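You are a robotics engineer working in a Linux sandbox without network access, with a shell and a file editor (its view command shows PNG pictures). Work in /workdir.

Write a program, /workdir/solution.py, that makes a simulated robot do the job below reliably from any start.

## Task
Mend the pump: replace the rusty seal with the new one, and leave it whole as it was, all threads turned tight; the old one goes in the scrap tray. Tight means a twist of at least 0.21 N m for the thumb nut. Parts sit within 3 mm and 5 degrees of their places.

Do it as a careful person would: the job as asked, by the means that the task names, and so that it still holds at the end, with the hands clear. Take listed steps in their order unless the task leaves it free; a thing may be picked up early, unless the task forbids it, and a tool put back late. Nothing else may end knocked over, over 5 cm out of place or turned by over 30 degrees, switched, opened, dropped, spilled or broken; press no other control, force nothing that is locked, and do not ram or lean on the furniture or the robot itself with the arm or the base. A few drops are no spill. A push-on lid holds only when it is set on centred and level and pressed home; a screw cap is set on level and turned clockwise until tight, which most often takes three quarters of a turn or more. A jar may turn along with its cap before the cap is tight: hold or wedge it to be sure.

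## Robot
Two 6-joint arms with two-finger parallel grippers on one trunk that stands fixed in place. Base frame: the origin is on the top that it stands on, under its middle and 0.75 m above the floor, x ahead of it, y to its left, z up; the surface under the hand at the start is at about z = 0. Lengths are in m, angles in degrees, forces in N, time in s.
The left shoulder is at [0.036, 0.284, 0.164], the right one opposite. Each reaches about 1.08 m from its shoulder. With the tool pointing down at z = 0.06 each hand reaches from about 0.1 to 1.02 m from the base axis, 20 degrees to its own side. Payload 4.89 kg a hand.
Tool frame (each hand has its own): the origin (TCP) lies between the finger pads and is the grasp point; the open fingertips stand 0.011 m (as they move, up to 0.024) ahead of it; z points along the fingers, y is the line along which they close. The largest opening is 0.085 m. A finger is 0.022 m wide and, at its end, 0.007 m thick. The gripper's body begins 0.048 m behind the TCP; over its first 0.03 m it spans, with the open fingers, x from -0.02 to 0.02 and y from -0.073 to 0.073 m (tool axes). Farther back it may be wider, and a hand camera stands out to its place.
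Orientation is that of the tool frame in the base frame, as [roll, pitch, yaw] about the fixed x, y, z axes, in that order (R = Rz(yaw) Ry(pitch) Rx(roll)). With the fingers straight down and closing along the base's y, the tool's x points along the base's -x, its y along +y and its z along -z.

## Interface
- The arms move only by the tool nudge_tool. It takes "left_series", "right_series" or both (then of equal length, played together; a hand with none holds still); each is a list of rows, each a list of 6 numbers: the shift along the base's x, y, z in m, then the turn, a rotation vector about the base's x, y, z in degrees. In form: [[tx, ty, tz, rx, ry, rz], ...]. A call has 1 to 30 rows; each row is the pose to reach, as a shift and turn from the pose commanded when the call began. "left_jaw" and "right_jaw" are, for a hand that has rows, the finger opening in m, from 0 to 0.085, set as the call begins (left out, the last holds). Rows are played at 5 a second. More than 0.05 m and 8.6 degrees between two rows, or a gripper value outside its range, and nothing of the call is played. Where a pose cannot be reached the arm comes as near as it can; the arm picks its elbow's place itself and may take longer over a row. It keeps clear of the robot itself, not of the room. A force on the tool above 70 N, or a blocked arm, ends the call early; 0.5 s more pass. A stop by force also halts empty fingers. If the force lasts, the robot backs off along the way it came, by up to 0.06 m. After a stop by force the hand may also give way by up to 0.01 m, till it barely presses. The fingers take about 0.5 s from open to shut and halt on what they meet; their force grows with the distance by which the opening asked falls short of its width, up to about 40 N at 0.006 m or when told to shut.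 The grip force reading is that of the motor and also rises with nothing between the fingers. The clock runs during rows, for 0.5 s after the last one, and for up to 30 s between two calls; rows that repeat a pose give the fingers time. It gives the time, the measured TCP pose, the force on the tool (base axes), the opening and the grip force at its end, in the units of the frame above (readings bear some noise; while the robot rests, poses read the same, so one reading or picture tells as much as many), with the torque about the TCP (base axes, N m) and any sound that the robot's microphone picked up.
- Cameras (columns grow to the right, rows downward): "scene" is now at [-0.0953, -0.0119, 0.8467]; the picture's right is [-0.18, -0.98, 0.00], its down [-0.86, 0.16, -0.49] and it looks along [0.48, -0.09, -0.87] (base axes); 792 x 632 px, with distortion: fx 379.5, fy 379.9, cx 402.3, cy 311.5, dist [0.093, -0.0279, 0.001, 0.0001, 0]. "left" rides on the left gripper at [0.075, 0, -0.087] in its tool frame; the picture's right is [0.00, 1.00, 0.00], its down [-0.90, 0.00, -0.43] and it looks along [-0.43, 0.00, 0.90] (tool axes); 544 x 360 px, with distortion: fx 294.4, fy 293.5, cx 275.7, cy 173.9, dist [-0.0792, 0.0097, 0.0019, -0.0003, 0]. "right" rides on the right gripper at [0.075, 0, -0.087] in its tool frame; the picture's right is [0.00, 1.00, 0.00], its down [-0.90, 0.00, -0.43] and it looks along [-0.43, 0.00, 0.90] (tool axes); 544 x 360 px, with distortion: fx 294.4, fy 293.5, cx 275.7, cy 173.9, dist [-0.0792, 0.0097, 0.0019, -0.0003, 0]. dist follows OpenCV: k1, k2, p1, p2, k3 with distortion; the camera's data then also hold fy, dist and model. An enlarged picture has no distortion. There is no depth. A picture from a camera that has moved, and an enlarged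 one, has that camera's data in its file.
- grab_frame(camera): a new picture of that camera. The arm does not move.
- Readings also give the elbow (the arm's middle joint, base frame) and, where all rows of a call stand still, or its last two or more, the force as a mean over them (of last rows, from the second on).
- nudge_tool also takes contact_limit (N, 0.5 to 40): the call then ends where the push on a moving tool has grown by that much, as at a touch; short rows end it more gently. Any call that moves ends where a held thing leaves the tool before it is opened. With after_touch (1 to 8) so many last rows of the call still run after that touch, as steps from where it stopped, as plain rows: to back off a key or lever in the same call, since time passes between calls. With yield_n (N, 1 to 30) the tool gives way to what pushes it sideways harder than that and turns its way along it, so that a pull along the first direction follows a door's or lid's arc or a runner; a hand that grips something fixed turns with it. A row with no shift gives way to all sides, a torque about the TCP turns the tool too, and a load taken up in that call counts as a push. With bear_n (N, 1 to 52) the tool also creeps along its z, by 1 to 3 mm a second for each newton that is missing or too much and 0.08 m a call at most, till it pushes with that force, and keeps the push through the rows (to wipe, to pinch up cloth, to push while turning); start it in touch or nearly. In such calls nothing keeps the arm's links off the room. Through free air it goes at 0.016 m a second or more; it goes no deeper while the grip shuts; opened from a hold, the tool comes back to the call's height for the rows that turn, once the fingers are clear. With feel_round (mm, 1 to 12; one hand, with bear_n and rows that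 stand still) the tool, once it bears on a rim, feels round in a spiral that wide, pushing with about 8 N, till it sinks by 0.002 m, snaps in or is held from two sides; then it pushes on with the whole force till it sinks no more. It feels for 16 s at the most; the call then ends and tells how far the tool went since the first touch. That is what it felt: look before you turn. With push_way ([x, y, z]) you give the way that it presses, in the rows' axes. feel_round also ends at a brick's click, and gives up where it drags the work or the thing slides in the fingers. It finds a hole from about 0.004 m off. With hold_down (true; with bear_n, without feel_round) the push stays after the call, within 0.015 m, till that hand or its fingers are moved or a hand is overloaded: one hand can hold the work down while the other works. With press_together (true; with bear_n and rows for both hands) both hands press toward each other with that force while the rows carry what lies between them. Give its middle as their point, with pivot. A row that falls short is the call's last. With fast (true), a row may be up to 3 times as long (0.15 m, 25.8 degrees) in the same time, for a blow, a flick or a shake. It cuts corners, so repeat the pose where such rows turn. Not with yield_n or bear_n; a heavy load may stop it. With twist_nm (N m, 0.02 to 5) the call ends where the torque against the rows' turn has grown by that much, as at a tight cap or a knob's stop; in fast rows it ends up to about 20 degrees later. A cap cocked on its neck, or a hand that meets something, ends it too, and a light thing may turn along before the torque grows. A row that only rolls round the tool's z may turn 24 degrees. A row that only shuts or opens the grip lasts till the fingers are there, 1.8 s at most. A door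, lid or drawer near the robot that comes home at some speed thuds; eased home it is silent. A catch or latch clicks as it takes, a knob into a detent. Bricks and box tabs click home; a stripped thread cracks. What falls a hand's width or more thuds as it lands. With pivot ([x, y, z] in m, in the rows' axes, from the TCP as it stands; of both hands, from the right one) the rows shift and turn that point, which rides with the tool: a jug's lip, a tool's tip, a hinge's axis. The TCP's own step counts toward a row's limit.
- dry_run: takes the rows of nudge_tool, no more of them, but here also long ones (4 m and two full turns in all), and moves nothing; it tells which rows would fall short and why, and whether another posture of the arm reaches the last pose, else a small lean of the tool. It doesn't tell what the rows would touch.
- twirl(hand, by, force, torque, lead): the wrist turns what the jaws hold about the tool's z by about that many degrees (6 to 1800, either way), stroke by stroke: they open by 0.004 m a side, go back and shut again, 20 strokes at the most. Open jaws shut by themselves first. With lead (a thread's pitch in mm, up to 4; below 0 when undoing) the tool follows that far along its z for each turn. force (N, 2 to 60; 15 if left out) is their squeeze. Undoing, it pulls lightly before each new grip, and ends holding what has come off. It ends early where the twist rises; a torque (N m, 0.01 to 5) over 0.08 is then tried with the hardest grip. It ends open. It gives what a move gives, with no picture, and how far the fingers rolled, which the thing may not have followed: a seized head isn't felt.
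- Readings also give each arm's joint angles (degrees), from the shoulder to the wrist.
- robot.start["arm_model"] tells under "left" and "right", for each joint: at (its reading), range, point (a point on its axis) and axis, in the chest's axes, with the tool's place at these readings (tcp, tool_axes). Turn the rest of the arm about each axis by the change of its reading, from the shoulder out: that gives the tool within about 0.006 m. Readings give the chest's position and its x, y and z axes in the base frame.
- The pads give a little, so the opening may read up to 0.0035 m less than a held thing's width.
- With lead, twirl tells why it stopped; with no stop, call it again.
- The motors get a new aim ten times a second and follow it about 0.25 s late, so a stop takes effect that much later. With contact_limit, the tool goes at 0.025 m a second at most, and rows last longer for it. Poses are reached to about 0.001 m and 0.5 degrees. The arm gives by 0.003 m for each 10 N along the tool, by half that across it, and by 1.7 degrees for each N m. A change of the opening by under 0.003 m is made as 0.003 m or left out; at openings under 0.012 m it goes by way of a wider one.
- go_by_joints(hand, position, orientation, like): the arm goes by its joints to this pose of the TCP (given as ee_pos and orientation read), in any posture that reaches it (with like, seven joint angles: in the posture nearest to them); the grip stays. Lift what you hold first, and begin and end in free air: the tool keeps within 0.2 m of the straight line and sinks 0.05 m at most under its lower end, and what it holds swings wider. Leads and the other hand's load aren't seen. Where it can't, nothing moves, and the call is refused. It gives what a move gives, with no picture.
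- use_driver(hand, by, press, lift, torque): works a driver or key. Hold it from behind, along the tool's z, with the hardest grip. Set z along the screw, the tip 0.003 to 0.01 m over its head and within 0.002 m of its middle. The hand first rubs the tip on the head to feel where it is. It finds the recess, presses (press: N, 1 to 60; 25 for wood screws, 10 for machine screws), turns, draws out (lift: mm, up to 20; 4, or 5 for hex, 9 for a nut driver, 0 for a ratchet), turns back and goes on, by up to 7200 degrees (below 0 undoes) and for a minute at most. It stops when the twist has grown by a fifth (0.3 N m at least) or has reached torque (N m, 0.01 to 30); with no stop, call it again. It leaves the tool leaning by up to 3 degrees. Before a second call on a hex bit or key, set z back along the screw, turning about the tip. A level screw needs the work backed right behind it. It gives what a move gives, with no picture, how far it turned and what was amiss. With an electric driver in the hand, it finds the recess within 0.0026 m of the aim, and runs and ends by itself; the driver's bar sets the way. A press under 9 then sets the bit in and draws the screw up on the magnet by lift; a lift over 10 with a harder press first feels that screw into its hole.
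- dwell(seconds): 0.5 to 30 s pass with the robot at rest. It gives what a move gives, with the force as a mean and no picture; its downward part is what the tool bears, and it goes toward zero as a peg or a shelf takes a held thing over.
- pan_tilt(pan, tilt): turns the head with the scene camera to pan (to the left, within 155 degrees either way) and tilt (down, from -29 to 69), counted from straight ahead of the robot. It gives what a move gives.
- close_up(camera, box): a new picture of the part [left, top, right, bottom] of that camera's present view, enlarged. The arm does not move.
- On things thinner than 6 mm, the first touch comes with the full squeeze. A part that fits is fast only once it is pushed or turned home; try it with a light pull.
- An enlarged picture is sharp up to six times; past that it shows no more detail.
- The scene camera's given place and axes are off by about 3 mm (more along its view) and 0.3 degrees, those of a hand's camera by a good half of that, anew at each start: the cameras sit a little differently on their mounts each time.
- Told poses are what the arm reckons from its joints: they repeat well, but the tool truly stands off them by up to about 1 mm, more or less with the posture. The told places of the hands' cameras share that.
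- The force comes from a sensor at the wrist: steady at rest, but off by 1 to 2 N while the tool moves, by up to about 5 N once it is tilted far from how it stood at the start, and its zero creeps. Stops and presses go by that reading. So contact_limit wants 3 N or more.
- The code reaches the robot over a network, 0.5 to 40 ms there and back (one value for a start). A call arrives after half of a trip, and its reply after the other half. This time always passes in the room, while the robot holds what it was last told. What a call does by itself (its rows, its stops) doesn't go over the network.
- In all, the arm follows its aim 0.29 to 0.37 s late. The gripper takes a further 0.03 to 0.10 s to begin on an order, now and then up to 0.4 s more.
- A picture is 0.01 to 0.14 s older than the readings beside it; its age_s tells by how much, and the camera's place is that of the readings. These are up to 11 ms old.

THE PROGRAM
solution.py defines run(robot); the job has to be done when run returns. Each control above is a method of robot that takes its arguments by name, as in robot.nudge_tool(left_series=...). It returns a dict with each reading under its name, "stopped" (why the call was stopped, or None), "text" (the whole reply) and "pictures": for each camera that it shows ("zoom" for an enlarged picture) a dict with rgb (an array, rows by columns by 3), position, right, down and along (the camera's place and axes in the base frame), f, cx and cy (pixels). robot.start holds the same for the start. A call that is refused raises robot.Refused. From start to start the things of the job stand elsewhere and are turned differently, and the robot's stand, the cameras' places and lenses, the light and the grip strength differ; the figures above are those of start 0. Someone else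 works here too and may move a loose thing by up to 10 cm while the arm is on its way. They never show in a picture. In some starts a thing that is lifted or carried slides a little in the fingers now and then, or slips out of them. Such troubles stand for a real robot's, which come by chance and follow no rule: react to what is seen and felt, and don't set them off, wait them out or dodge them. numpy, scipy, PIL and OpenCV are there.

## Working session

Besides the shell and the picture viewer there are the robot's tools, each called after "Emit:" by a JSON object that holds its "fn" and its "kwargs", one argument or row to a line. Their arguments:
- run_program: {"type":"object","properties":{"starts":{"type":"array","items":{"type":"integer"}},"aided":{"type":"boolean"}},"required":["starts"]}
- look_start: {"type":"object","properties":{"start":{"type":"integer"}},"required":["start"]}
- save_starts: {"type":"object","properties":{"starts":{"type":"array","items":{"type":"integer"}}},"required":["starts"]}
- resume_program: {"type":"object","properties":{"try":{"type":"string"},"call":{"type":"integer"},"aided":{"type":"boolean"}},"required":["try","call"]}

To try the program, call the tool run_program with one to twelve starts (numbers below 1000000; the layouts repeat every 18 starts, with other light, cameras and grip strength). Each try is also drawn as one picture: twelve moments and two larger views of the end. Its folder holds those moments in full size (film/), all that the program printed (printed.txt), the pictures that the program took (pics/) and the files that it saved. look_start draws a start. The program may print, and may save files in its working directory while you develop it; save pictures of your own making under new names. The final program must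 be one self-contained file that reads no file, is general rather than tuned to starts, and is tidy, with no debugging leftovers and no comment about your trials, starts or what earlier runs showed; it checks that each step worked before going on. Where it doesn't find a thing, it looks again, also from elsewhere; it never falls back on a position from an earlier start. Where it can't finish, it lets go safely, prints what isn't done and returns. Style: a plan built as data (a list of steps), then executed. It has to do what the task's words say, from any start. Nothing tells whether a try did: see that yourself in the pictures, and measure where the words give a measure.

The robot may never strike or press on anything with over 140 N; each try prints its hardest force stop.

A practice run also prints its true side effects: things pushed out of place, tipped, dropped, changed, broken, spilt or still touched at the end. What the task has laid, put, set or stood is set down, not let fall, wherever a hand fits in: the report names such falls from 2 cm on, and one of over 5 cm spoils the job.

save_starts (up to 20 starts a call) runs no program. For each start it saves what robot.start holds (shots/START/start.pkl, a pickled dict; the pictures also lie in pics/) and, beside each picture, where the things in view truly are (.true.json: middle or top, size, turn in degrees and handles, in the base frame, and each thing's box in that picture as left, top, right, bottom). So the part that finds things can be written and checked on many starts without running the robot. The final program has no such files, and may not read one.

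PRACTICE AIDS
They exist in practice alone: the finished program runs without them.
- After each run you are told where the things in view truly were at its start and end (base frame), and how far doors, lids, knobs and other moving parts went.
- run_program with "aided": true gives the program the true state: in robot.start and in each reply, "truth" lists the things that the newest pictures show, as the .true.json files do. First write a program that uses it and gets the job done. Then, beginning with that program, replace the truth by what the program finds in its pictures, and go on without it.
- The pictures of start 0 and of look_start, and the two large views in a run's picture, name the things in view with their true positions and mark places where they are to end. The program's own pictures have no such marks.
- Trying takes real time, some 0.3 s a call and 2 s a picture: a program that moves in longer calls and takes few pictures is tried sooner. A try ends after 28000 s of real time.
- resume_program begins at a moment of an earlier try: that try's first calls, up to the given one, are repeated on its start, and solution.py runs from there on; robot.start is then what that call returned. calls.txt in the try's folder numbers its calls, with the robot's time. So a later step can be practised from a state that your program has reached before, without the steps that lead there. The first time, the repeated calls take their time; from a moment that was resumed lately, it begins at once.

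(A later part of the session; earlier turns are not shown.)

Emit:
{"fn": "run_program", "kwargs": {
  "starts": [198,199,200,201,203,204,205,208,209,211,212,215],
  "aided": true
}}

```text
start 198: the program ran to its end; ended at 1175 s after 828 calls; force stops 0; side effects: none; picture: runs/015_start198/film.png
truly, at the start (base frame, m): new seal middle [0.097, -0.118, 0.006], turned -12.0 degrees; pump cover middle [0.154, 0.1, 0.176], turned -90.0 degrees; thumb nut middle [0.207, 0.1, 0.169], turned -90.0 degrees; thumb nut middle [0.114, 0.154, 0.169], turned -90.0 degrees; thumb nut middle [0.114, 0.046, 0.169], turned -90.0 degrees; spares box middle [0.505, -0.34, 0.035], turned -96.0 degrees; leaflet middle [0.357, 0.308, 0.133], turned -88.0 degrees
truly, at the end (base frame, m): diffuser plate middle [0.146, 0.1, 0.158], turned -90.0 degrees; pump cover middle [0.154, 0.099, 0.176], turned -90.0 degrees; shaft cap middle [0.145, 0.1, 0.165], turned -90.0 degrees; thumb nut middle [0.207, 0.1, 0.169], turned 88.0 degrees; thumb nut middle [0.114, 0.154, 0.169], turned 118.0 degrees; thumb nut middle [0.114, 0.046, 0.169], turned 70.0 degrees; spares box middle [0.505, -0.34, 0.035], turned -96.0 degrees
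The pump is mended.

start 199: the program ran to its end; ended at 1294 s after 930 calls; force stops 0; side effects: none; picture: runs/015_start199/film.png
truly, at the start (base frame, m): new seal middle [0.258, -0.127, 0.006], turned 113.0 degrees; diffuser plate middle [0.195, 0.05, 0.158], turned -90.0 degrees; pump cover middle [0.204, 0.05, 0.176], turned -90.0 degrees; shaft cap middle [0.195, 0.05, 0.165], turned -90.0 degrees; thumb nut middle [0.257, 0.05, 0.169], turned -90.0 degrees; thumb nut middle [0.164, 0.104, 0.169], turned -90.0 degrees; thumb nut middle [0.164, -0.004, 0.169], turned -90.0 degrees; pump scrap top [0.205, -0.28, 0.004], turned -90.0 degrees; spares box middle [0.555, -0.39, 0.035], turned -96.0 degrees; spare pump motor middle [0.196, 0.039, 0.09], turned -90.0 degrees; leaflet middle [0.43, 0.356, 0.133], turned -91.0 degrees
truly, at the end (base frame, m): new seal middle [0.195, 0.05, 0.131], turned 112.0 degrees; diffuser plate middle [0.196, 0.051, 0.158], turned -86.0 degrees; pump cover middle [0.204, 0.051, 0.176], turned -90.0 degrees; shaft cap middle [0.195, 0.05, 0.165], turned -80.0 degrees; thumb nut middle [0.257, 0.05, 0.169], turned 91.0 degrees; thumb nut middle [0.164, 0.104, 0.169], turned 138.0 degrees; thumb nut middle [0.164, -0.003, 0.169], turned 88.0 degrees; rusty seal middle [0.209, -0.278, 0.01], turned -90.0 degrees; pump scrap top [0.205, -0.28, 0.004], turned -90.0 degrees
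The pump is mended.

start 200: the program ran to its end; ended at 1316 s after 917 calls; force stops 0; side effects: none; picture: runs/015_start200/film.png
truly, at the start (base frame, m): new seal middle [0.088, 0.171, 0.006], turned -123.0 degrees; pump cover middle [0.204, 0.1, 0.176], turned -90.0 degrees; shaft cap middle [0.195, 0.1, 0.165], turned -90.0 degrees; thumb nut middle [0.257, 0.1, 0.169], turned -90.0 degrees; thumb nut middle [0.164, 0.154, 0.169], turned -90.0 degrees; thumb nut middle [0.164, 0.046, 0.169], turned -90.0 degrees; pump scrap top [0.167, -0.083, 0.004], turned -124.0 degrees; leaflet middle [0.422, 0.36, 0.133], turned -94.0 degrees
truly, at the end (base frame, m): diffuser plate middle [0.196, 0.1, 0.158], turned -90.0 degrees; pump cover middle [0.205, 0.1, 0.176], turned -90.0 degrees; shaft cap middle [0.195, 0.1, 0.165], turned -108.0 degrees; thumb nut middle [0.257, 0.1, 0.169], turned 82.0 degrees; thumb nut middle [0.164, 0.153, 0.169], turned 106.0 degrees; thumb nut middle [0.164, 0.046, 0.169], turned 98.0 degrees; rusty seal middle [0.171, -0.082, 0.01], turned -90.0 degrees; pump scrap top [0.167, -0.083, 0.004], turned -123.0 degrees
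The pump is mended.

start 201: the program ran to its end; ended at 1215 s after 857 calls; force stops 0; side effects: none; picture: runs/015_start201/film.png
truly, at the start (base frame, m): new seal middle [0.344, 0.208, 0.006], turned 106.0 degrees; diffuser plate middle [0.195, 0.15, 0.158], turned -90.0 degrees; pump cover middle [0.204, 0.15, 0.176], turned -90.0 degrees; shaft cap middle [0.195, 0.15, 0.165], turned -90.0 degrees; thumb nut middle [0.257, 0.15, 0.169], turned -90.0 degrees; thumb nut middle [0.164, 0.204, 0.169], turned -90.0 degrees; thumb nut middle [0.164, 0.096, 0.169], turned -90.0 degrees; pump scrap top [0.089, -0.119, 0.004], turned 14.0 degrees; spare pump motor middle [0.196, 0.139, 0.09], turned -90.0 degrees; leaflet middle [0.5, 0.313, 0.133], turned -89.0 degrees
truly, at the end (base frame, m): new seal middle [0.195, 0.15, 0.131], turned 121.0 degrees; diffuser plate middle [0.196, 0.15, 0.158], turned -90.0 degrees; pump cover middle [0.205, 0.15, 0.176], turned -90.0 degrees; shaft cap middle [0.195, 0.15, 0.165], turned -90.0 degrees; thumb nut middle [0.257, 0.15, 0.169], turned 96.0 degrees; thumb nut middle [0.164, 0.204, 0.169], turned 106.0 degrees; thumb nut middle [0.164, 0.096, 0.169], turned 65.0 degrees; rusty seal middle [0.09, -0.117, 0.01], turned -90.0 degrees; pump scrap top [0.089, -0.119, 0.004], turned 14.0 degrees
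unscrew nut 3: the nut 3 is stuck
The pump is mended.

start 203: the program ran to its end; ended at 1285 s after 910 calls; force stops 0; side effects: none; picture: runs/015_start203/film.png
truly, at the start (base frame, m): new seal middle [0.031, -0.206, 0.006], turned -1.0 degrees; diffuser plate middle [0.195, 0.1, 0.158], turned -90.0 degrees; pump cover middle [0.204, 0.1, 0.176], turned -90.0 degrees; shaft cap middle [0.195, 0.1, 0.165], turned -90.0 degrees; thumb nut middle [0.257, 0.1, 0.169], turned -90.0 degrees; thumb nut middle [0.164, 0.154, 0.169], turned -90.0 degrees; thumb nut middle [0.164, 0.046, 0.169], turned -90.0 degrees; pump scrap top [0.215, -0.095, 0.004], turned -32.0 degrees; leaflet middle [0.467, 0.293, 0.133], turned -88.0 degrees; spares box middle [0.555, -0.34, 0.035], turned -96.0 degrees
truly, at the end (base frame, m): diffuser plate middle [0.196, 0.1, 0.158], turned -89.0 degrees; pump cover middle [0.205, 0.1, 0.176], turned -90.0 degrees; shaft cap middle [0.195, 0.1, 0.165], turned -90.0 degrees; thumb nut middle [0.257, 0.1, 0.169], turned 92.0 degrees; thumb nut middle [0.164, 0.154, 0.169], turned 113.0 degrees; thumb nut middle [0.164, 0.046, 0.169], turned 91.0 degrees; rusty seal middle [0.218, -0.094, 0.01], turned -90.0 degrees; pump scrap top [0.215, -0.095, 0.004], turned -32.0 degrees
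fit the diffuser: the diffuser is not where it was
The pump is mended.

start 204: the program ran to its end; ended at 1337 s after 922 calls; force stops 0; side effects: none; picture: runs/015_start204/film.png
truly, at the start (base frame, m): new seal middle [0.265, -0.06, 0.006], turned 152.0 degrees; pump cover middle [0.204, 0.1, 0.176], turned -90.0 degrees; thumb nut middle [0.257, 0.1, 0.169], turned -90.0 degrees; thumb nut middle [0.164, 0.154, 0.169], turned -90.0 degrees; thumb nut middle [0.164, 0.046, 0.169], turned -90.0 degrees; pump scrap top [0.205, -0.23, 0.004], turned -90.0 degrees; leaflet middle [0.454, 0.359, 0.133], turned -92.0 degrees
truly, at the end (base frame, m): diffuser plate middle [0.195, 0.1, 0.158], turned -81.0 degrees; pump cover middle [0.204, 0.1, 0.176], turned -90.0 degrees; shaft cap middle [0.195, 0.1, 0.165], turned -106.0 degrees; thumb nut middle [0.257, 0.1, 0.169], turned 149.0 degrees; thumb nut middle [0.164, 0.154, 0.169], turned 105.0 degrees; thumb nut middle [0.164, 0.046, 0.169], turned 101.0 degrees; rusty seal middle [0.222, -0.23, 0.01], turned -77.0 degrees; pump scrap top [0.205, -0.23, 0.004], turned -90.0 degrees; scrap tray middle [0.205, -0.23, 0.014], turned -90.0 degrees
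The pump is mended.

start 205: the program ran to its end; ended at 1177 s after 827 calls; force stops 0; side effects: none; picture: runs/015_start205/film.png
truly, at the start (base frame, m): new seal middle [0.064, -0.064, 0.006], turned 81.0 degrees; diffuser plate middle [0.195, 0.1, 0.158], turned -90.0 degrees; pump cover middle [0.204, 0.1, 0.176], turned -90.0 degrees; shaft cap middle [0.195, 0.1, 0.165], turned -90.0 degrees; thumb nut middle [0.257, 0.1, 0.169], turned -90.0 degrees; thumb nut middle [0.164, 0.154, 0.169], turned -90.0 degrees; thumb nut middle [0.164, 0.046, 0.169], turned -90.0 degrees; pump scrap top [0.205, -0.23, 0.004], turned -90.0 degrees; leaflet middle [0.46, 0.359, 0.133], turned -75.0 degrees; spares box middle [0.555, -0.34, 0.035], turned -96.0 degrees
truly, at the end (base frame, m): diffuser plate middle [0.196, 0.1, 0.158], turned -90.0 degrees; pump cover middle [0.204, 0.1, 0.176], turned -90.0 degrees; shaft cap middle [0.195, 0.1, 0.165], turned -90.0 degrees; thumb nut middle [0.257, 0.1, 0.169], turned 91.0 degrees; thumb nut middle [0.164, 0.154, 0.169], turned 116.0 degrees; thumb nut middle [0.164, 0.046, 0.169], turned 99.0 degrees; rusty seal middle [0.222, -0.229, 0.01], turned -90.0 degrees; pump scrap top [0.205, -0.23, 0.004], turned -90.0 degrees; scrap tray middle [0.205, -0.23, 0.014], turned -90.0 degrees
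The pump is mended.

start 208: the program ran to its end; ended at 1254 s after 899 calls; force stops 0; side effects: none; picture: runs/015_start208/film.png
truly, at the start (base frame, m): new seal middle [0.211, -0.228, 0.006], turned -67.0 degrees; diffuser plate middle [0.195, 0.1, 0.158], turned -90.0 degrees; pump cover middle [0.204, 0.1, 0.176], turned -90.0 degrees; shaft cap middle [0.195, 0.1, 0.165], turned -90.0 degrees; thumb nut middle [0.257, 0.1, 0.169], turned -90.0 degrees; thumb nut middle [0.164, 0.154, 0.169], turned -90.0 degrees; thumb nut middle [0.164, 0.046, 0.169], turned -90.0 degrees; pump scrap top [0.201, -0.108, 0.004], turned 179.0 degrees; spares box middle [0.555, -0.34, 0.035], turned -96.0 degrees; leaflet middle [0.482, 0.39, 0.133], turned -90.0 degrees
truly, at the end (base frame, m): diffuser plate middle [0.195, 0.1, 0.158], turned -89.0 degrees; pump cover middle [0.204, 0.1, 0.176], turned -90.0 degrees; shaft cap middle [0.195, 0.1, 0.165], turned -90.0 degrees; thumb nut middle [0.257, 0.1, 0.169], turned 98.0 degrees; thumb nut middle [0.164, 0.154, 0.169], turned 112.0 degrees; thumb nut middle [0.164, 0.046, 0.169], turned 98.0 degrees; rusty seal middle [0.202, -0.11, 0.01], turned -90.0 degrees; pump scrap top [0.201, -0.108, 0.004], turned 179.0 degrees
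fit the diffuser: the diffuser is not where it was
The pump is mended.

start 209: the program ran to its end; ended at 1175 s after 813 calls; force stops 0; side effects: none; picture: runs/015_start209/film.png
truly, at the start (base frame, m): new seal middle [0.385, 0.012, 0.006], turned 63.0 degrees; pump cover middle [0.154, 0.05, 0.176], turned -90.0 degrees; thumb nut middle [0.207, 0.05, 0.169], turned -90.0 degrees; thumb nut middle [0.114, 0.104, 0.169], turned -90.0 degrees; leaflet middle [0.375, 0.328, 0.133], turned -91.0 degrees; spares box middle [0.505, -0.39, 0.035], turned -96.0 degrees
truly, at the end (base frame, m): new seal middle [0.145, 0.05, 0.131], turned 66.0 degrees; diffuser plate middle [0.145, 0.051, 0.158], turned -90.0 degrees; pump cover middle [0.155, 0.05, 0.176], turned -90.0 degrees; shaft cap middle [0.145, 0.05, 0.165], turned -90.0 degrees; thumb nut middle [0.207, 0.05, 0.169], turned 85.0 degrees; thumb nut middle [0.114, 0.104, 0.169], turned 117.0 degrees; thumb nut middle [0.114, -0.004, 0.169], turned 64.0 degrees; rusty seal middle [0.0, -0.225, 0.01], turned -110.0 degrees
The pump is mended.

start 211: the program ran to its end; ended at 1170 s after 799 calls; force stops 0; side effects: none; picture: runs/015_start211/film.png
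truly, at the start (base frame, m): new seal middle [0.327, -0.037, 0.006], turned -18.0 degrees; pump cover middle [0.204, 0.15, 0.176], turned -90.0 degrees; thumb nut middle [0.257, 0.15, 0.169], turned -90.0 degrees; thumb nut middle [0.164, 0.204, 0.169], turned -90.0 degrees; thumb nut middle [0.164, 0.096, 0.169], turned -90.0 degrees; leaflet middle [0.39, 0.486, 0.133], turned -87.0 degrees
truly, at the end (base frame, m): new seal middle [0.195, 0.15, 0.131], turned -19.0 degrees; diffuser plate middle [0.195, 0.15, 0.158], turned -90.0 degrees; pump cover middle [0.204, 0.15, 0.176], turned -90.0 degrees; shaft cap middle [0.195, 0.15, 0.165], turned -90.0 degrees; thumb nut middle [0.257, 0.15, 0.169], turned 95.0 degrees; thumb nut middle [0.164, 0.204, 0.169], turned 117.0 degrees; thumb nut middle [0.164, 0.096, 0.169], turned 65.0 degrees; rusty seal middle [0.207, -0.178, 0.01], turned -90.0 degrees; pump scrap top [0.205, -0.18, 0.004], turned -90.0 degrees; scrap tray middle [0.205, -0.18, 0.014], turned -90.0 degrees
The pump is mended.

start 212: the program ran to its end; ended at 1222 s after 855 calls; force stops 0; side effects: none; picture: runs/015_start212/film.png
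truly, at the start (base frame, m): new seal middle [-0.002, -0.194, 0.006], turned -136.0 degrees; pump cover middle [0.154, 0.0, 0.176], turned -90.0 degrees; thumb nut middle [0.207, 0.0, 0.169], turned -90.0 degrees; thumb nut middle [0.114, 0.054, 0.169], turned -90.0 degrees; thumb nut middle [0.114, -0.054, 0.169], turned -90.0 degrees; spares box middle [0.505, -0.44, 0.035], turned -96.0 degrees
truly, at the end (base frame, m): diffuser plate middle [0.146, 0.0, 0.158], turned -91.0 degrees; pump cover middle [0.155, 0.001, 0.176], turned -91.0 degrees; shaft cap middle [0.146, 0.0, 0.165], turned -91.0 degrees; thumb nut middle [0.208, -0.001, 0.169], turned 99.0 degrees; thumb nut middle [0.115, 0.054, 0.169], turned 112.0 degrees; thumb nut middle [0.114, -0.053, 0.169], turned 97.0 degrees; rusty seal middle [0.207, -0.175, 0.01], turned -90.0 degrees; pump scrap top [0.205, -0.174, 0.004], turned 66.0 degrees; scrap tray middle [0.205, -0.174, 0.014], turned 66.0 degrees
The pump is mended.

start 215: the program ran to its end; ended at 1355 s after 964 calls; force stops 0; side effects: none; picture: runs/015_start215/film.png
truly, at the start (base frame, m): new seal middle [0.271, -0.1, 0.006], turned -28.0 degrees; pump cover middle [0.204, 0.1, 0.176], turned -90.0 degrees; thumb nut middle [0.257, 0.1, 0.169], turned -90.0 degrees; thumb nut middle [0.164, 0.154, 0.169], turned -90.0 degrees; thumb nut middle [0.164, 0.046, 0.169], turned -90.0 degrees; spares box middle [0.555, -0.34, 0.035], turned -96.0 degrees; leaflet middle [0.442, 0.392, 0.133], turned -103.0 degrees
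truly, at the end (base frame, m): new seal middle [0.195, 0.1, 0.131], turned -27.0 degrees; diffuser plate middle [0.195, 0.1, 0.158], turned -90.0 degrees; pump cover middle [0.204, 0.1, 0.176], turned -90.0 degrees; shaft cap middle [0.424, -0.214, 0.007], turned 69.0 degrees; thumb nut middle [0.257, 0.1, 0.169], turned 93.0 degrees; thumb nut middle [0.164, 0.154, 0.169], turned 107.0 degrees; thumb nut middle [0.164, 0.046, 0.169], turned 91.0 degrees; rusty seal middle [0.222, -0.23, 0.01], turned -90.0 degrees; pump scrap top [0.205, -0.23, 0.004], turned -90.0 degrees; scrap tray middle [0.205, -0.23, 0.014], turned -90.0 degrees
press on the shaft cap: the shaft cap did not go into its place
press on the shaft cap: the shaft cap is not where it was
SKIP press on the shaft cap: the shaft cap is not where it was
screw nut 3 tight: the nut 3 did not go into its place
The pump is mended.
```

```bash
cd /workdir; ls runs | tail -15; wc -l dev/p*.py solution.py
```

```text
014_start121
014_start123
014_start2
015_start198
015_start199
015_start200
015_start201
015_start203
015_start204
015_start205
015_start208
015_start209
015_start211
015_start212
015_start215
   266 dev/p1_geom.py
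   306 dev/p2_vision.py
   125 dev/p3_hand.py
   279 dev/p4_bench.py
   582 dev/p5_job.py
  1698 solution.py
  3256 total
```

```bash
cd /workdir; cat dev/p5_job.py
```

```text
# ---------------------------------------------------------------- the work

HOME_YAW = 180.0                        # the camera faces the robot unless there is a reason for another way
LEAN_RANGE = (-55.0, 35.0)              # how far the tool can lean at the bench, away from its camera and towards it
LOOKOUTS = [(0.25, -0.03, 0.43), (0.2, 0.2, 0.43), (0.3, -0.25, 0.43), (0.42, 0.05, 0.43)]
TWISTS = (0.0, -4.0, 4.0, -8.0, 8.0)    # by so much the pump may be turned from where it is thought to stand
TIGHT = 0.3                             # N m: a nut is tight when it bears this twist from the start of a stroke
TRIES = 8                               # for each step


class Mechanic:
    """Does the steps of the job with the right hand. Each step can be begun again after a mishap."""

    def __init__(self, robot):
        self.left, self.hand = Hand(robot, "left"), Hand(robot, "right")
        self.eye, self.bench = Eye(self.hand), Bench()
        self.held, self.grip = None, None   # the part in the fingers, and its pose in the tool's frame

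    # ---- getting about

    def check(self, stop_expected=False):
        """After a move: is the part still in the fingers, and did the move run to its end?"""
        if self.held and self.hand.gap < 0.007:
            part = self.let_go(LOST)
            raise Trouble(f"the {part.name} slipped out of the fingers")
        if self.hand.stopped and not stop_expected:
            raise Trouble(f"the arm stopped ({self.hand.stopped})")

    def go(self, goal, **options):
        self.hand.move(goal, **options)
        self.check()
        self.hand.settle()

    def feel(self, goal, force, step=0.002):
        """Go slowly towards the goal until something pushes back with that force; says whether it did."""
        touched = self.hand.move(goal, step=step, rest=0, contact_limit=force)
        self.check(stop_expected=True)
        return bool(touched)

    def room(self, poses, gap, load=None):
        return self.hand.shape.clearance(poses, gap, self.bench.obstacles(), load)

    def route(self, goal, gap):
        """The bends of the lowest clear way to the goal: up, across and down."""
        hand, load = self.hand, None
        if self.held:
            load = np.r_[self.grip.apply(self.held.middle), np.hypot(self.held.radius, self.held.height / 2)][None]
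        for need in (0.02, 0.008, 0.0):
            for detour in ([], [hand.shape.rolled(np.array(LOOKOUTS[0]), -UP, 0.0)]):
                for z in np.arange(max(hand.aim.p[2], goal.p[2]), 0.52, 0.025):
                    bends = [Pose(at_height(pose.p, z), pose.R) for pose in (hand.aim, *detour, goal)]
                    way = bends[:1] + [pose for a, b in zip(bends, bends[1:]) for pose in hand.line(a, b, 0.02)]
                    if self.room([pose.shifted(-0.01 * UP) for pose in way], gap, load).min() > need and hand.reaches(way):
                        return bends + [goal]
        raise NoWay("there is no clear way for the arm")

    def travel(self, goal, jaw=None):
        for bend in self.route(goal, max(self.hand.gap, jaw or 0)):
            if np.abs(self.hand.row(bend) * (1000, 1000, 1000, 1, 1, 1)).max() > 0.5:
                self.go(bend, jaw=jaw if bend is goal else None)
        if jaw is not None and abs(self.hand.gap - jaw) > 0.002:
            self.hand.set_jaw(jaw)

    def choose(self, options, gap, away):
        """Of (cost, tool pose) options, the cheapest that the arm can come down to by way of away(pose).

        Little room on the way adds to the cost.
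        """
        queue = [(cost, k, pose, None) for k, (cost, pose) in enumerate(options)
                 if abs(self.hand.shape.roll(pose)) < ROLL_LIMIT - 5]
        heapq.heapify(queue)
        while queue:
            cost, k, pose, way = heapq.heappop(queue)
            if way is None:
                way = [away(pose).shifted(z * UP) for z in (0.2, 0.15, 0.1, 0.05, 0)] + self.hand.line(away(pose), pose, 0.02)
                room = self.room(way, gap).min()
                if room > 0.006:
                    heapq.heappush(queue, (cost + 400 * max(0.02 - room, 0), k, pose, way))
            elif self.hand.reaches(way):
                return pose
        raise NoWay("the hand cannot get there")

    # ---- looking

    def look_from(self, poses, centre=None, radius=None):
        """Pictures from those of the poses that the arm can get to."""
        views = []
        for pose in poses:
            if self.room([pose], 0.085)[0] > 0.01 and self.hand.reaches([pose]):
                with contextlib.suppress(NoWay):
                    self.travel(pose, jaw=None if self.held else 0.085)
                    views.append(self.eye.look(centre, radius))
        return views

    def poses_around(self, p, yaws=(20, 110, 200, 290)):
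        """Upright poses at p with the camera facing those ways, in the order that suits the wrist."""
        shape, p = self.hand.shape, np.array(p, float)
        rolls = sorted(np.clip(shape.roll(Pose(p, tool_down(yaw))), -ROLL_LIMIT, ROLL_LIMIT) for yaw in yaws)
        if self.hand.roll > (rolls[0] + rolls[-1]) / 2:
            rolls.reverse()
        return [shape.rolled(p, -UP, roll) for roll in rolls]

    def look_at_pump(self, height, yaws):
        p = self.bench.pump.p
        return self.look_from(self.poses_around(p + height * UP, yaws), p + 0.16 * UP, 0.075)

    def look_for_pump(self):
        """The pump does not show where it stood: look for it from higher up."""
        bench, before = self.bench, self.bench.pump
        views = self.look_from(self.poses_around(at_height(before.p, LOOKOUTS[0][2])))
        if bench.find_pump(views):
            bench.fit_pump(views, 0.004, (8, 6, 4, 3, 2))
            if bench.fit_pump(self.look_at_pump(0.25, (60, 180, 300)), 0.003, (5, 4, 2, 1.2, 0.7, 0.5, 0.4), TWISTS):
                return
        bench.place_pump(before)

    def check_pump(self, part=None, height=0.225):
        """Look into the pump from two sides to bring its place up to date, and to see that a part just fitted sits right."""
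        bench, facing = self.bench, HOME_YAW
        if part:
            part.state, part.pose = SEATED, bench.pump * part.seat
            facing = azimuth(part.pose.p - bench.pump.p) if part.seat.p[:2].any() else facing
        views = self.look_at_pump(height, (facing - 65, facing + 65))
        found = bench.fit_pump(views, 0.002, (4, 2, 1.2, 0.7, 0.5, 0.4), TWISTS)
        if part and not (found and bench.confirm(part, views, slack=(0.001, 0.001, 0.002, 2.0, 2.0, 1.0)) and bench.is_home(part)):
            part.state = LOST
            raise Trouble(f"the {part.name} does not sit in its place")
        if not found:
            self.look_for_pump()
        bench.place_pump(bench.pump)

    def take_stock(self):
        """After a mishap the pump may have shifted."""
        if self.bench.pump and not self.held:
            self.check_pump(height=0.26)

    def examine(self, part, place):
        """Look at that place from three sides to see whether the part is there and how it lies."""
        views = []
        for side in (180.0, 300.0, 60.0):
            options = [(abs(aside) / 5 + abs(lean - 20) / 4 + 80 * back, Pose(place, tool_down(side + aside, lean)).backed(back))
                       for aside in (0, -25, 25, -50, 50) for lean in (20, 0, -15) for back in (0.11, 0.17, 0.24, 0.31)]
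            with contextlib.suppress(NoWay):
                pose = self.choose(options, 0.085, lambda pose: pose.shifted(0.01 * UP))
                views += self.look_from([pose], place, part.radius + 0.03)
        return len(views) > 1 and self.bench.make_out(part, views, place)

    def search(self, part):
        """Find a part: first around the place where it was last seen, then all over the bench."""
        stations, tried = list(LOOKOUTS), []
        if part.pose is not None:
            stations.insert(0, at_height(part.pose.p, 0.3))
        for station in stations:
            for place in self.bench.sightings(part, self.look_from(self.poses_around(station)), tried):
                if self.examine(part, place):
                    part.state = RESTING
                    return
                tried.append(place)
        raise Trouble(f"the {part.name} was not found")

    def sits(self, part):
        """Whether the part is in its place in the pump; a lost one is looked for first."""
        if part.state == LOST:
            self.search(part)
            if self.bench.is_home(part):
                part.state = SEATED
        return part.state == SEATED

    def check_grip(self):
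        """Look at the part in the fingers and note how it sits; returns the view, and whether the part has slid."""
        part, tool = self.held, self.hand.pose
        view = self.eye.look((tool * self.grip).apply(part.middle + 0.01 * UP), max(part.radius, 0.05) + 0.015)
        pose, axes = view.tool * self.grip, view.tool.R
        steady = fit_edges([view], part.shape, pose, (0.0003, 0.0002, 0.0002, 0.2, 0.4, 0.4), axes=axes, reaches=(1.2, 0.7, 0.5, 0.4))
        shifts = grid(0.009, 0.001, axes[:, 0], axes[:, 2])
        best = shifts[np.argmax(edge_scores([view], part.shape, pose, shifts, 0.001))]
        free = fit_edges([view], part.shape, pose.shifted(best), (0.002, 0.0003, 0.002, 0.3, 2.0, 1.0), axes=axes)
        # One view tells a shift across the line of sight far better than one along it.
        before, now = pose.apply(part.middle), free.pose.apply(part.middle)
        across = np.linalg.norm(np.cross(now - before, unit(before - view.camera.p)))
        slid = free.share > steady.share + (0.05 if across > 0.001 else 0.22)
        self.grip = view.tool.inverse() * (free if slid else steady).pose
        return view, slid

    # ---- taking and leaving

    def grasps(self, part):
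        """Ways to take the part as (cost, tool pose).

        The best ones let the hand set it down upright; one that lies in a tight place may be taken by its faces.
        """
        axis, handle = part.pose.R[:, 2], part.shape[part.handle, 4:].mean()
        level = unit(np.cross(UP if part.pose.tilt > 10 else heading(HOME_YAW), axis))
        holds = [(turn(clock * axis) @ level, -axis, handle, 0) for clock in np.arange(0.0, 360.0, 15.0)]
        holds += [(side * axis, np.cross(level, axis), part.height / 2, 300) for side in (-1, 1)]
        for y, ahead, height, extra in holds:
            anchor = part.pose.apply(height * UP)
            headroom = anchor[2] - part.lowest(part.pose) - 0.002
            for pitch in np.arange(-170.0, 181.0, 10.0):
                z = turn(pitch * y) @ ahead
                x = np.cross(y, z)
                if z[2] < -0.55 and abs(y[2]) < 0.65:
                    depth = min(handle - part.tips, (headroom - 0.011 * abs(x[2])) / -z[2])
                    tilt_left = abs(pitch + np.clip(-pitch, *LEAN_RANGE))
                    cost = extra + tilt_left + 0.4 * abs(pitch) + 0.01 * abs(wrap(azimuth(x) - HOME_YAW))
                    if depth > -0.002:
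                        yield cost, Pose(anchor, np.stack([x, y, z], 1)).backed(tip_reach(part.width) - depth)

    def best_grasp(self, part):
        try:
            return self.choose(self.grasps(part), part.jaw, lambda pose: pose.backed(0.1))
        except NoWay:
            part.state = LOST
            raise Trouble(f"the fingers cannot get at the {part.name}") from None

    def close_in(self, part, grasp):
        """Bring the open fingers about the part, looking on the way whether it is still there."""
        hold = part.pose.inverse() * grasp
        self.travel(grasp.backed(0.1), jaw=part.jaw)
        for back in (0.1, 0.04, 0.0):
            goal = (part.pose * hold).backed(back)
            if back == 0.04:
                self.go(goal)
            blocked_way = back == 0 and self.feel(goal, 6, step=0.004)
            if blocked_way or not self.bench.confirm(part, [self.eye.look(part.centre, part.radius + 0.015)]):
                part.state = LOST
                self.go(grasp.backed(0.1))
                raise Trouble(f"the {part.name} is not where it was")
        if np.linalg.norm((part.pose * hold).p - self.hand.aim.p) > 0.001:
            self.go(part.pose * hold)

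    def grasp(self, part):
        """Shut the fingers on the part and note how it sits in them."""
        self.hand.set_jaw(0.0)
        view = self.eye.look(part.centre, part.radius + 0.015)
        span = part.height if abs(view.tool.R[:, 1] @ part.pose.R[:, 2]) > 0.7 else part.width
        if not self.bench.confirm(part, [view]) or abs(self.hand.gap + 0.001 - span) > 0.004:
            part.state = LOST
            self.hand.set_jaw(part.jaw)
            self.go(self.hand.aim.backed(0.06))
            raise Trouble(f"the fingers did not get hold of the {part.name}")
        self.held, self.grip, part.state = part, view.tool.inverse() * part.pose, HELD

    def let_go(self, state):
        part, self.held = self.held, None
        part.pose, part.state = self.hand.pose * self.grip, state
        return part

    def release(self, state):
        """Open the fingers and raise the hand."""
        part = self.let_go(state)
        self.hand.set_jaw(part.jaw)
        self.go(self.hand.aim.shifted(0.06 * UP), step=0.015)
        return part

    def lift(self):
        """Lift the held part; in the pump it is drawn straight up, off the shaft or the studs."""
        aim = self.hand.aim
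        if self.feel(aim.shifted(0.05 * UP) if aim.p[2] > HOUSING[:, 4].min() else aim.backed(0.05), 15, step=0.005):
            raise Trouble(f"the {self.release(LOST).name} is stuck")

    def take(self, part):
        """Get the part into the fingers and off its support."""
        if self.held is not part:
            if part.state == LOST:
                self.search(part)
            self.close_in(part, self.best_grasp(part))
            self.grasp(part)
            self.lift()

    @property
    def pitch(self):
        """The lean of the tool at which the part in the fingers stands upright; none if it is held by its faces."""
        x, y, z = self.grip.R[:, 2]
        return float(np.degrees(np.arctan2(-x, -z))) if abs(y) < 0.7 else 0.0

    def take_square(self, part):
        """Take the part from straight above; one that lies or is badly placed is first stood on a free spot."""
        for _ in range(6):
            self.take(part)
            if self.grip.tilt > 175:
                return
            self.set_down(self.bench.free_spots(part))
        raise Trouble(f"the {part.name} could not be stood upright")

    def set_down(self, spots, leans=(0,)):
        """Set the held part down on the first of the spots that suits, as nearly upright as the hand can."""
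        part, hand, options = self.held, self.hand, []
        lean = np.clip(self.pitch, *LEAN_RANGE)
        for extra in leans:
            for yaw in np.arange(-180.0, 180.0, 20.0):
                tool = Pose(np.zeros(3), tool_down(HOME_YAW + yaw, lean + extra))
                balls = gripper_balls(part.jaw)
                lowest = min(part.lowest(tool * self.grip), (tool.apply(balls[:, :3])[:, 2] - balls[:, 3]).min() - 0.0015)
                offset = at_height((tool * self.grip).apply(part.middle), lowest)
                options += [(0.5 * k + 0.02 * abs(yaw) + 0.3 * abs(extra), tool.shifted(spot - offset)) for k, spot in enumerate(spots)]
        goal = self.choose(options, part.jaw, lambda pose: pose.shifted(0.05 * UP))
        self.travel(goal.shifted(0.05 * UP))
        before = self.grip
        self.check_grip()
        goal = goal.shifted(max((goal * before).p[2] - (goal * self.grip).p[2], 0) * UP)
        if self.feel(goal.shifted(0.01 * UP), 5, step=0.005):
            self.go(goal.shifted(0.06 * UP))
            self.bench.rule_out(hand.pose.p)
            raise Trouble(f"something is in the way of the {part.name}")
        self.feel(goal.shifted(-0.012 * UP), 4)
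        self.release(RESTING)
        if part.pose.tilt < 30:
            part.pose = Pose(at_height(part.pose.p, spots[0][2]), swing(part.pose.R[:, 2], UP) @ part.pose.R)
        seen = self.bench.confirm(part, [self.eye.look(part.centre, part.radius + 0.015)])
        if not (seen and part.pose.tilt < 30 or self.examine(part, part.centre)):
            part.state = LOST

    def insert(self, part, rise=0.0, slack=0.002):
        """Lower the held part into its place, till it rests within the slack of that much above it."""
        hand, bench = self.hand, self.bench

        def tool_at(spin):
            return (bench.pump * part.seat * standing(rise * UP, spin)) * self.grip.inverse()

        spins = np.arange(-180.0, 180.0, 15.0) if not part.symmetry else np.array([0.0, -1, 1]) * part.symmetry
        clear = (STUD_TOP + 0.006 - part.seat.p[2] - rise) * UP
        hover = clear + 0.022 * UP
        options = [(0.02 * abs(spin), tool_at(spin)) for spin in spins]
        chosen = self.choose(options, part.jaw, lambda pose: pose.shifted(hover))
        spin = next(spin for spin, (_, pose) in zip(spins, options) if pose is chosen)
        self.travel(tool_at(spin).shifted(hover))
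        for _ in range(3):
            view, slid = self.check_grip()
            if slid and part.radius < 0.02:     # too small to tell exactly how it now sits, so it is taken anew
                break
            bench.fit_pump([view], 0.0003, (1.2, 0.7, 0.5, 0.4), others=[(part.shape, view.tool * self.grip)])
            goal = tool_at(spin)
            self.go(goal.shifted(clear), step=0.012)
            self.feel(goal.shifted(-0.008 * UP), 8)
            for search in ({}, {"feel_round": 3}):
                if hand.pose.p[2] > goal.p[2] + slack:
                    hand.bear(8, **search)
                    self.check(stop_expected=True)
            if hand.pose.p[2] < goal.p[2] + slack:
                return
            self.go(hand.aim.shifted((goal.p + hover - hand.aim.p)[2] * UP), step=0.01)
        self.set_down(bench.free_spots(part))
        raise Trouble(f"the {part.name} did not go into its place")

    def over_stud(self, nut, roll):
        """The tool's pose for turning a nut where it now sits on its stud."""
        stud = (self.bench.pump * nut.seat).p
        return self.hand.shape.rolled(at_height(stud, nut.pose.p[2] + nut.tips + tip_reach(nut.width)), -UP, roll)

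    def stroke(self, nut, angle, **options):
        """Grip the nut and turn it clockwise by that angle, following its thread; returns how far it went."""
        roll, lead = self.hand.roll, PITCH if angle < 0 or nut.pose.p[2] > nut.seat.p[2] else 0.0
        self.hand.spin(angle, 0.0, lead, **options)
        nut.pose = nut.pose.shifted(-lead * (self.hand.roll - roll) / 360 * UP)
        return self.hand.roll - roll

    # ---- the steps of the plan

    def clear_view(self):
        """Swing the idle left arm aside."""
        self.left.move(self.left.shape.rolled(np.array([0.2, 0.9, 0.45]), -UP, 60.0))
        self.bench.fixtures += self.left.shape.solids(self.left.pose, self.left.gap)

    def survey(self):
        """Find the pump, the tray and the new seal, and true the camera's seat against the pump."""
        bench, views = self.bench, []
        self.eye.mount = Pose(np.zeros(3))
        for lookout in LOOKOUTS:
            views += self.look_from(self.poses_around(lookout))
            if bench.find_pump(views) and bench.find_tray(views):
                break
        else:
            raise Trouble("the pump or the scrap tray was not found")
        bench.chart_room(views)
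        bench.fit_pump(views, 0.004, (8, 6, 4, 3, 2))
        close = self.look_at_pump(0.3, (0, 120, 240)) + self.look_at_pump(0.225, (60, 180, 300))
        for reaches in ((5, 4, 3, 2, 1.2), (2, 1.2, 0.7, 0.5, 0.4)):
            fit = bench.fit_pump(close + views, 0.003, reaches, mount_slack=(0.002, 0.2))
            if not fit:
                raise Trouble("the pump could not be made out")
            self.eye.mount = self.eye.mount * fit.mount
            bench.fit_pump(close, 0.002, (4, 2, 1.2, 0.7, 0.5, 0.4), TWISTS)
        seal = bench.parts["new seal"]
        if any(bench.confirm(seal, views, standing(at_height(place, 0.0))) for place in bench.sightings(seal, views)):
            seal.state = RESTING
        else:
            self.search(seal)

    def unscrew(self, nut):
        hand = self.hand
        if nut.state == LOST:
            self.search(nut)
        if self.held is not nut and self.bench.on_stud(nut):
            self.close_in(nut, self.over_stud(nut, ROLL_LIMIT))
            nut.state, top = RESTING, nut.seat.p[2] + THREAD
            for _ in range(12):
                self.stroke(nut, -ROLL_LIMIT - hand.roll)
                if nut.pose.p[2] > top - 0.0008 and self.comes_off():
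                    break
                hand.set_jaw(nut.width + 0.009)
                hand.spin(ROLL_LIMIT - hand.roll, None)
            else:
                raise Trouble(f"{nut.name} does not come off")
            self.held, nut.state = nut, HELD
            self.grip = hand.aim.inverse() * standing(hand.aim.p - (nut.tips + tip_reach(nut.width)) * UP)
            self.lift()
        self.lay_aside(nut)

    def comes_off(self, pull=0.0024):
        """Pull lightly at what is in the fingers; if it stays fast the hand goes back."""
        hand = self.hand
        hand.play([np.zeros(6)] * 2)
        start, force = hand.aim, hand.force[2]
        hand.move(start.shifted(pull * UP), rest=2)
        if force - hand.force[2] < 3.5:
            return True
        hand.move(start, rest=0)
        return False

    def lay_aside(self, part):
        self.take(part)
        self.set_down(self.bench.free_spots(part))
        self.check_pump()

    def pull_off(self, cap):
        hand = self.hand
        if self.sits(cap):
            self.close_in(cap, self.best_grasp(cap))
            self.grasp(cap)
            start, force = hand.aim, hand.force[2]
            for pull in np.arange(0.003, 0.0161, 0.001):
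                hand.move(start.shifted(pull * UP), rest=2)
                self.check()
                if force - hand.force[2] < 4 or hand.pose.p[2] > start.p[2] + 0.003:
                    break
            if force - hand.force[2] >= 4:
                self.go(start, step=0.002)
                self.release(SEATED)
                raise Trouble("the shaft cap does not come off")
            self.lift()
        self.lay_aside(cap)

    def look_for_tray(self):
        """Bring the tray's place up to date; returns the views that show it."""
        for station in (at_height(self.bench.tray.p, 0.3), *LOOKOUTS):
            views = self.look_from(self.poses_around(station, (HOME_YAW - 90, HOME_YAW, HOME_YAW + 90)))
            if self.bench.find_tray(views):
                return views
        raise Trouble("the scrap tray was not found")

    def in_scrap(self, seal):
        views = self.look_for_tray()
        if seal.state == LOST or seal.state == RESTING and not self.bench.confirm(seal, views):
            seal.state = LOST
            self.search(seal)
        return seal.state == RESTING and self.bench.in_tray(seal)

    def scrap(self, seal):
        if self.in_scrap(seal):
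            return
        self.take(seal)
        spots = np.array(sorted(grid(0.023, 0.015), key=np.linalg.norm)) + TRAY_FLOOR * UP
        self.set_down(list(self.bench.tray.apply(spots)), leans=(0, -15, 15, -30, 30))
        if not self.in_scrap(seal):
            raise Trouble("the rusty seal is not in the tray")
        self.check_pump()

    def fit(self, part):
        if self.sits(part):
            return
        self.take_square(part)
        self.insert(part)
        self.release(LOST)
        self.check_pump(part)

    def press_on(self, cap):
        """Slip the cap on the shaft, press it home with the shut fingers and try it with a light pull."""
        if not self.sits(cap):
            self.take_square(cap)
            self.insert(cap, slack=0.0035)
            self.release(LOST)
        top = self.best_grasp(cap).backed(cap.height - cap.tips)
        self.travel(top.backed(0.015), jaw=0.0)
        self.feel(top.backed(-0.025), 40)
        self.go(top.backed(0.03))
        self.check_pump(cap)
        self.close_in(cap, self.best_grasp(cap))
        self.grasp(cap)
        loose = self.comes_off(0.002)
        self.release(SEATED)
        if loose:
            raise Trouble("the shaft cap does not hold")

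    def screw_on(self, nut):
        hand = self.hand
        if nut.state == LOST:
            self.search(nut)
        if self.held is nut or not self.bench.on_stud(nut):
            self.take_square(nut)
            self.insert(nut, rise=THREAD, slack=0.003)
            self.release(RESTING)
            nut.pose = self.bench.pump * nut.seat.shifted(THREAD * UP)
        self.close_in(nut, self.over_stud(nut, -ROLL_LIMIT))
        nut.state = RESTING
        for _ in range(14):
            if nut.pose.p[2] > nut.seat.p[2] + 0.0016:
                turned = self.stroke(nut, ROLL_LIMIT - hand.roll, twist_nm=TIGHT)
            else:
                turned = self.stroke(nut, min(ROLL_LIMIT - hand.roll, 280), rate=10.0, twist_nm=TIGHT)
            tight = "torque" in (hand.stopped or "") and turned < 45
            hand.set_jaw(nut.width + 0.009)
            if tight:
                break
            hand.spin(-ROLL_LIMIT - hand.roll, None)
        self.go(hand.aim.backed(0.05), step=0.015)
        if tight and nut.pose.p[2] > nut.seat.p[2] + 0.002:
            self.unscrew(nut)
            raise Trouble(f"{nut.name} bound on its thread and was taken off again")
        self.check_pump(nut)
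        if not tight:
            nut.state = RESTING
            raise Trouble(f"{nut.name} does not get tight")

    def withdraw(self):
        self.travel(self.hand.shape.rolled(np.array([0.35, -0.2, 0.43]), -UP, 0.0), jaw=0.085)

    def lower(self):
        """Set the held part down on whatever is under the hand."""
        self.feel(Pose(at_height(self.hand.aim.p, 0.0), self.hand.aim.R), 4, step=0.005)
        self.release(LOST)

    def give_up(self):
        """Set down what is held and get the hand clear."""
        for action in (lambda: self.held and self.set_down(self.bench.free_spots(self.held)),
                       lambda: self.held and self.lower(),
                       lambda: self.held or self.withdraw()):
            with contextlib.suppress(Trouble, self.hand.robot.Refused):
                action()


def make_plan(mechanic):
    """The job as a list of steps, each as (what it does, action, parts it handles)."""
    part = mechanic.bench.parts
    nuts = [part[f"nut {k}"] for k in (1, 2, 3)]
    return [("swing the left arm aside", mechanic.clear_view, []),
            ("find the pump and the scrap tray", mechanic.survey, []),
            *[(f"unscrew {nut.name}", mechanic.unscrew, [nut]) for nut in nuts],
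            ("take off the cover", mechanic.lay_aside, [part["cover"]]),
            ("take out the diffuser", mechanic.lay_aside, [part["diffuser"]]),
            ("pull off the shaft cap", mechanic.pull_off, [part["shaft cap"]]),
            ("take out the impeller", mechanic.lay_aside, [part["impeller"]]),
            ("put the rusty seal in the scrap tray", mechanic.scrap, [part["rusty seal"]]),
            ("fit the new seal", mechanic.fit, [part["new seal"]]),
            ("fit the impeller", mechanic.fit, [part["impeller"]]),
            ("press on the shaft cap", mechanic.press_on, [part["shaft cap"]]),
            ("fit the diffuser", mechanic.fit, [part["diffuser"]]),
            ("fit the cover", mechanic.fit, [part["cover"]]),
            *[(f"screw {nut.name} tight", mechanic.screw_on, [nut]) for nut in nuts],
            ("see that the rusty seal still lies in the tray", mechanic.scrap, [part["rusty seal"]]),
            ("draw the hand clear", mechanic.withdraw, [])]


def run(robot):
    mechanic = Mechanic(robot)
    plan = make_plan(mechanic)
    for number, (task, action, parts) in enumerate(plan):
        for attempt in range(TRIES):
            try:
                if attempt:
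                    mechanic.take_stock()
                action(*parts)
                break
            except (Trouble, robot.Refused) as trouble:
                print(f"{task}: {trouble}")
        else:
            mechanic.give_up()
            print("Not done: " + "; ".join(step[0] for step in plan[number:]) + ".")
            return
    print("The pump is mended.")
```

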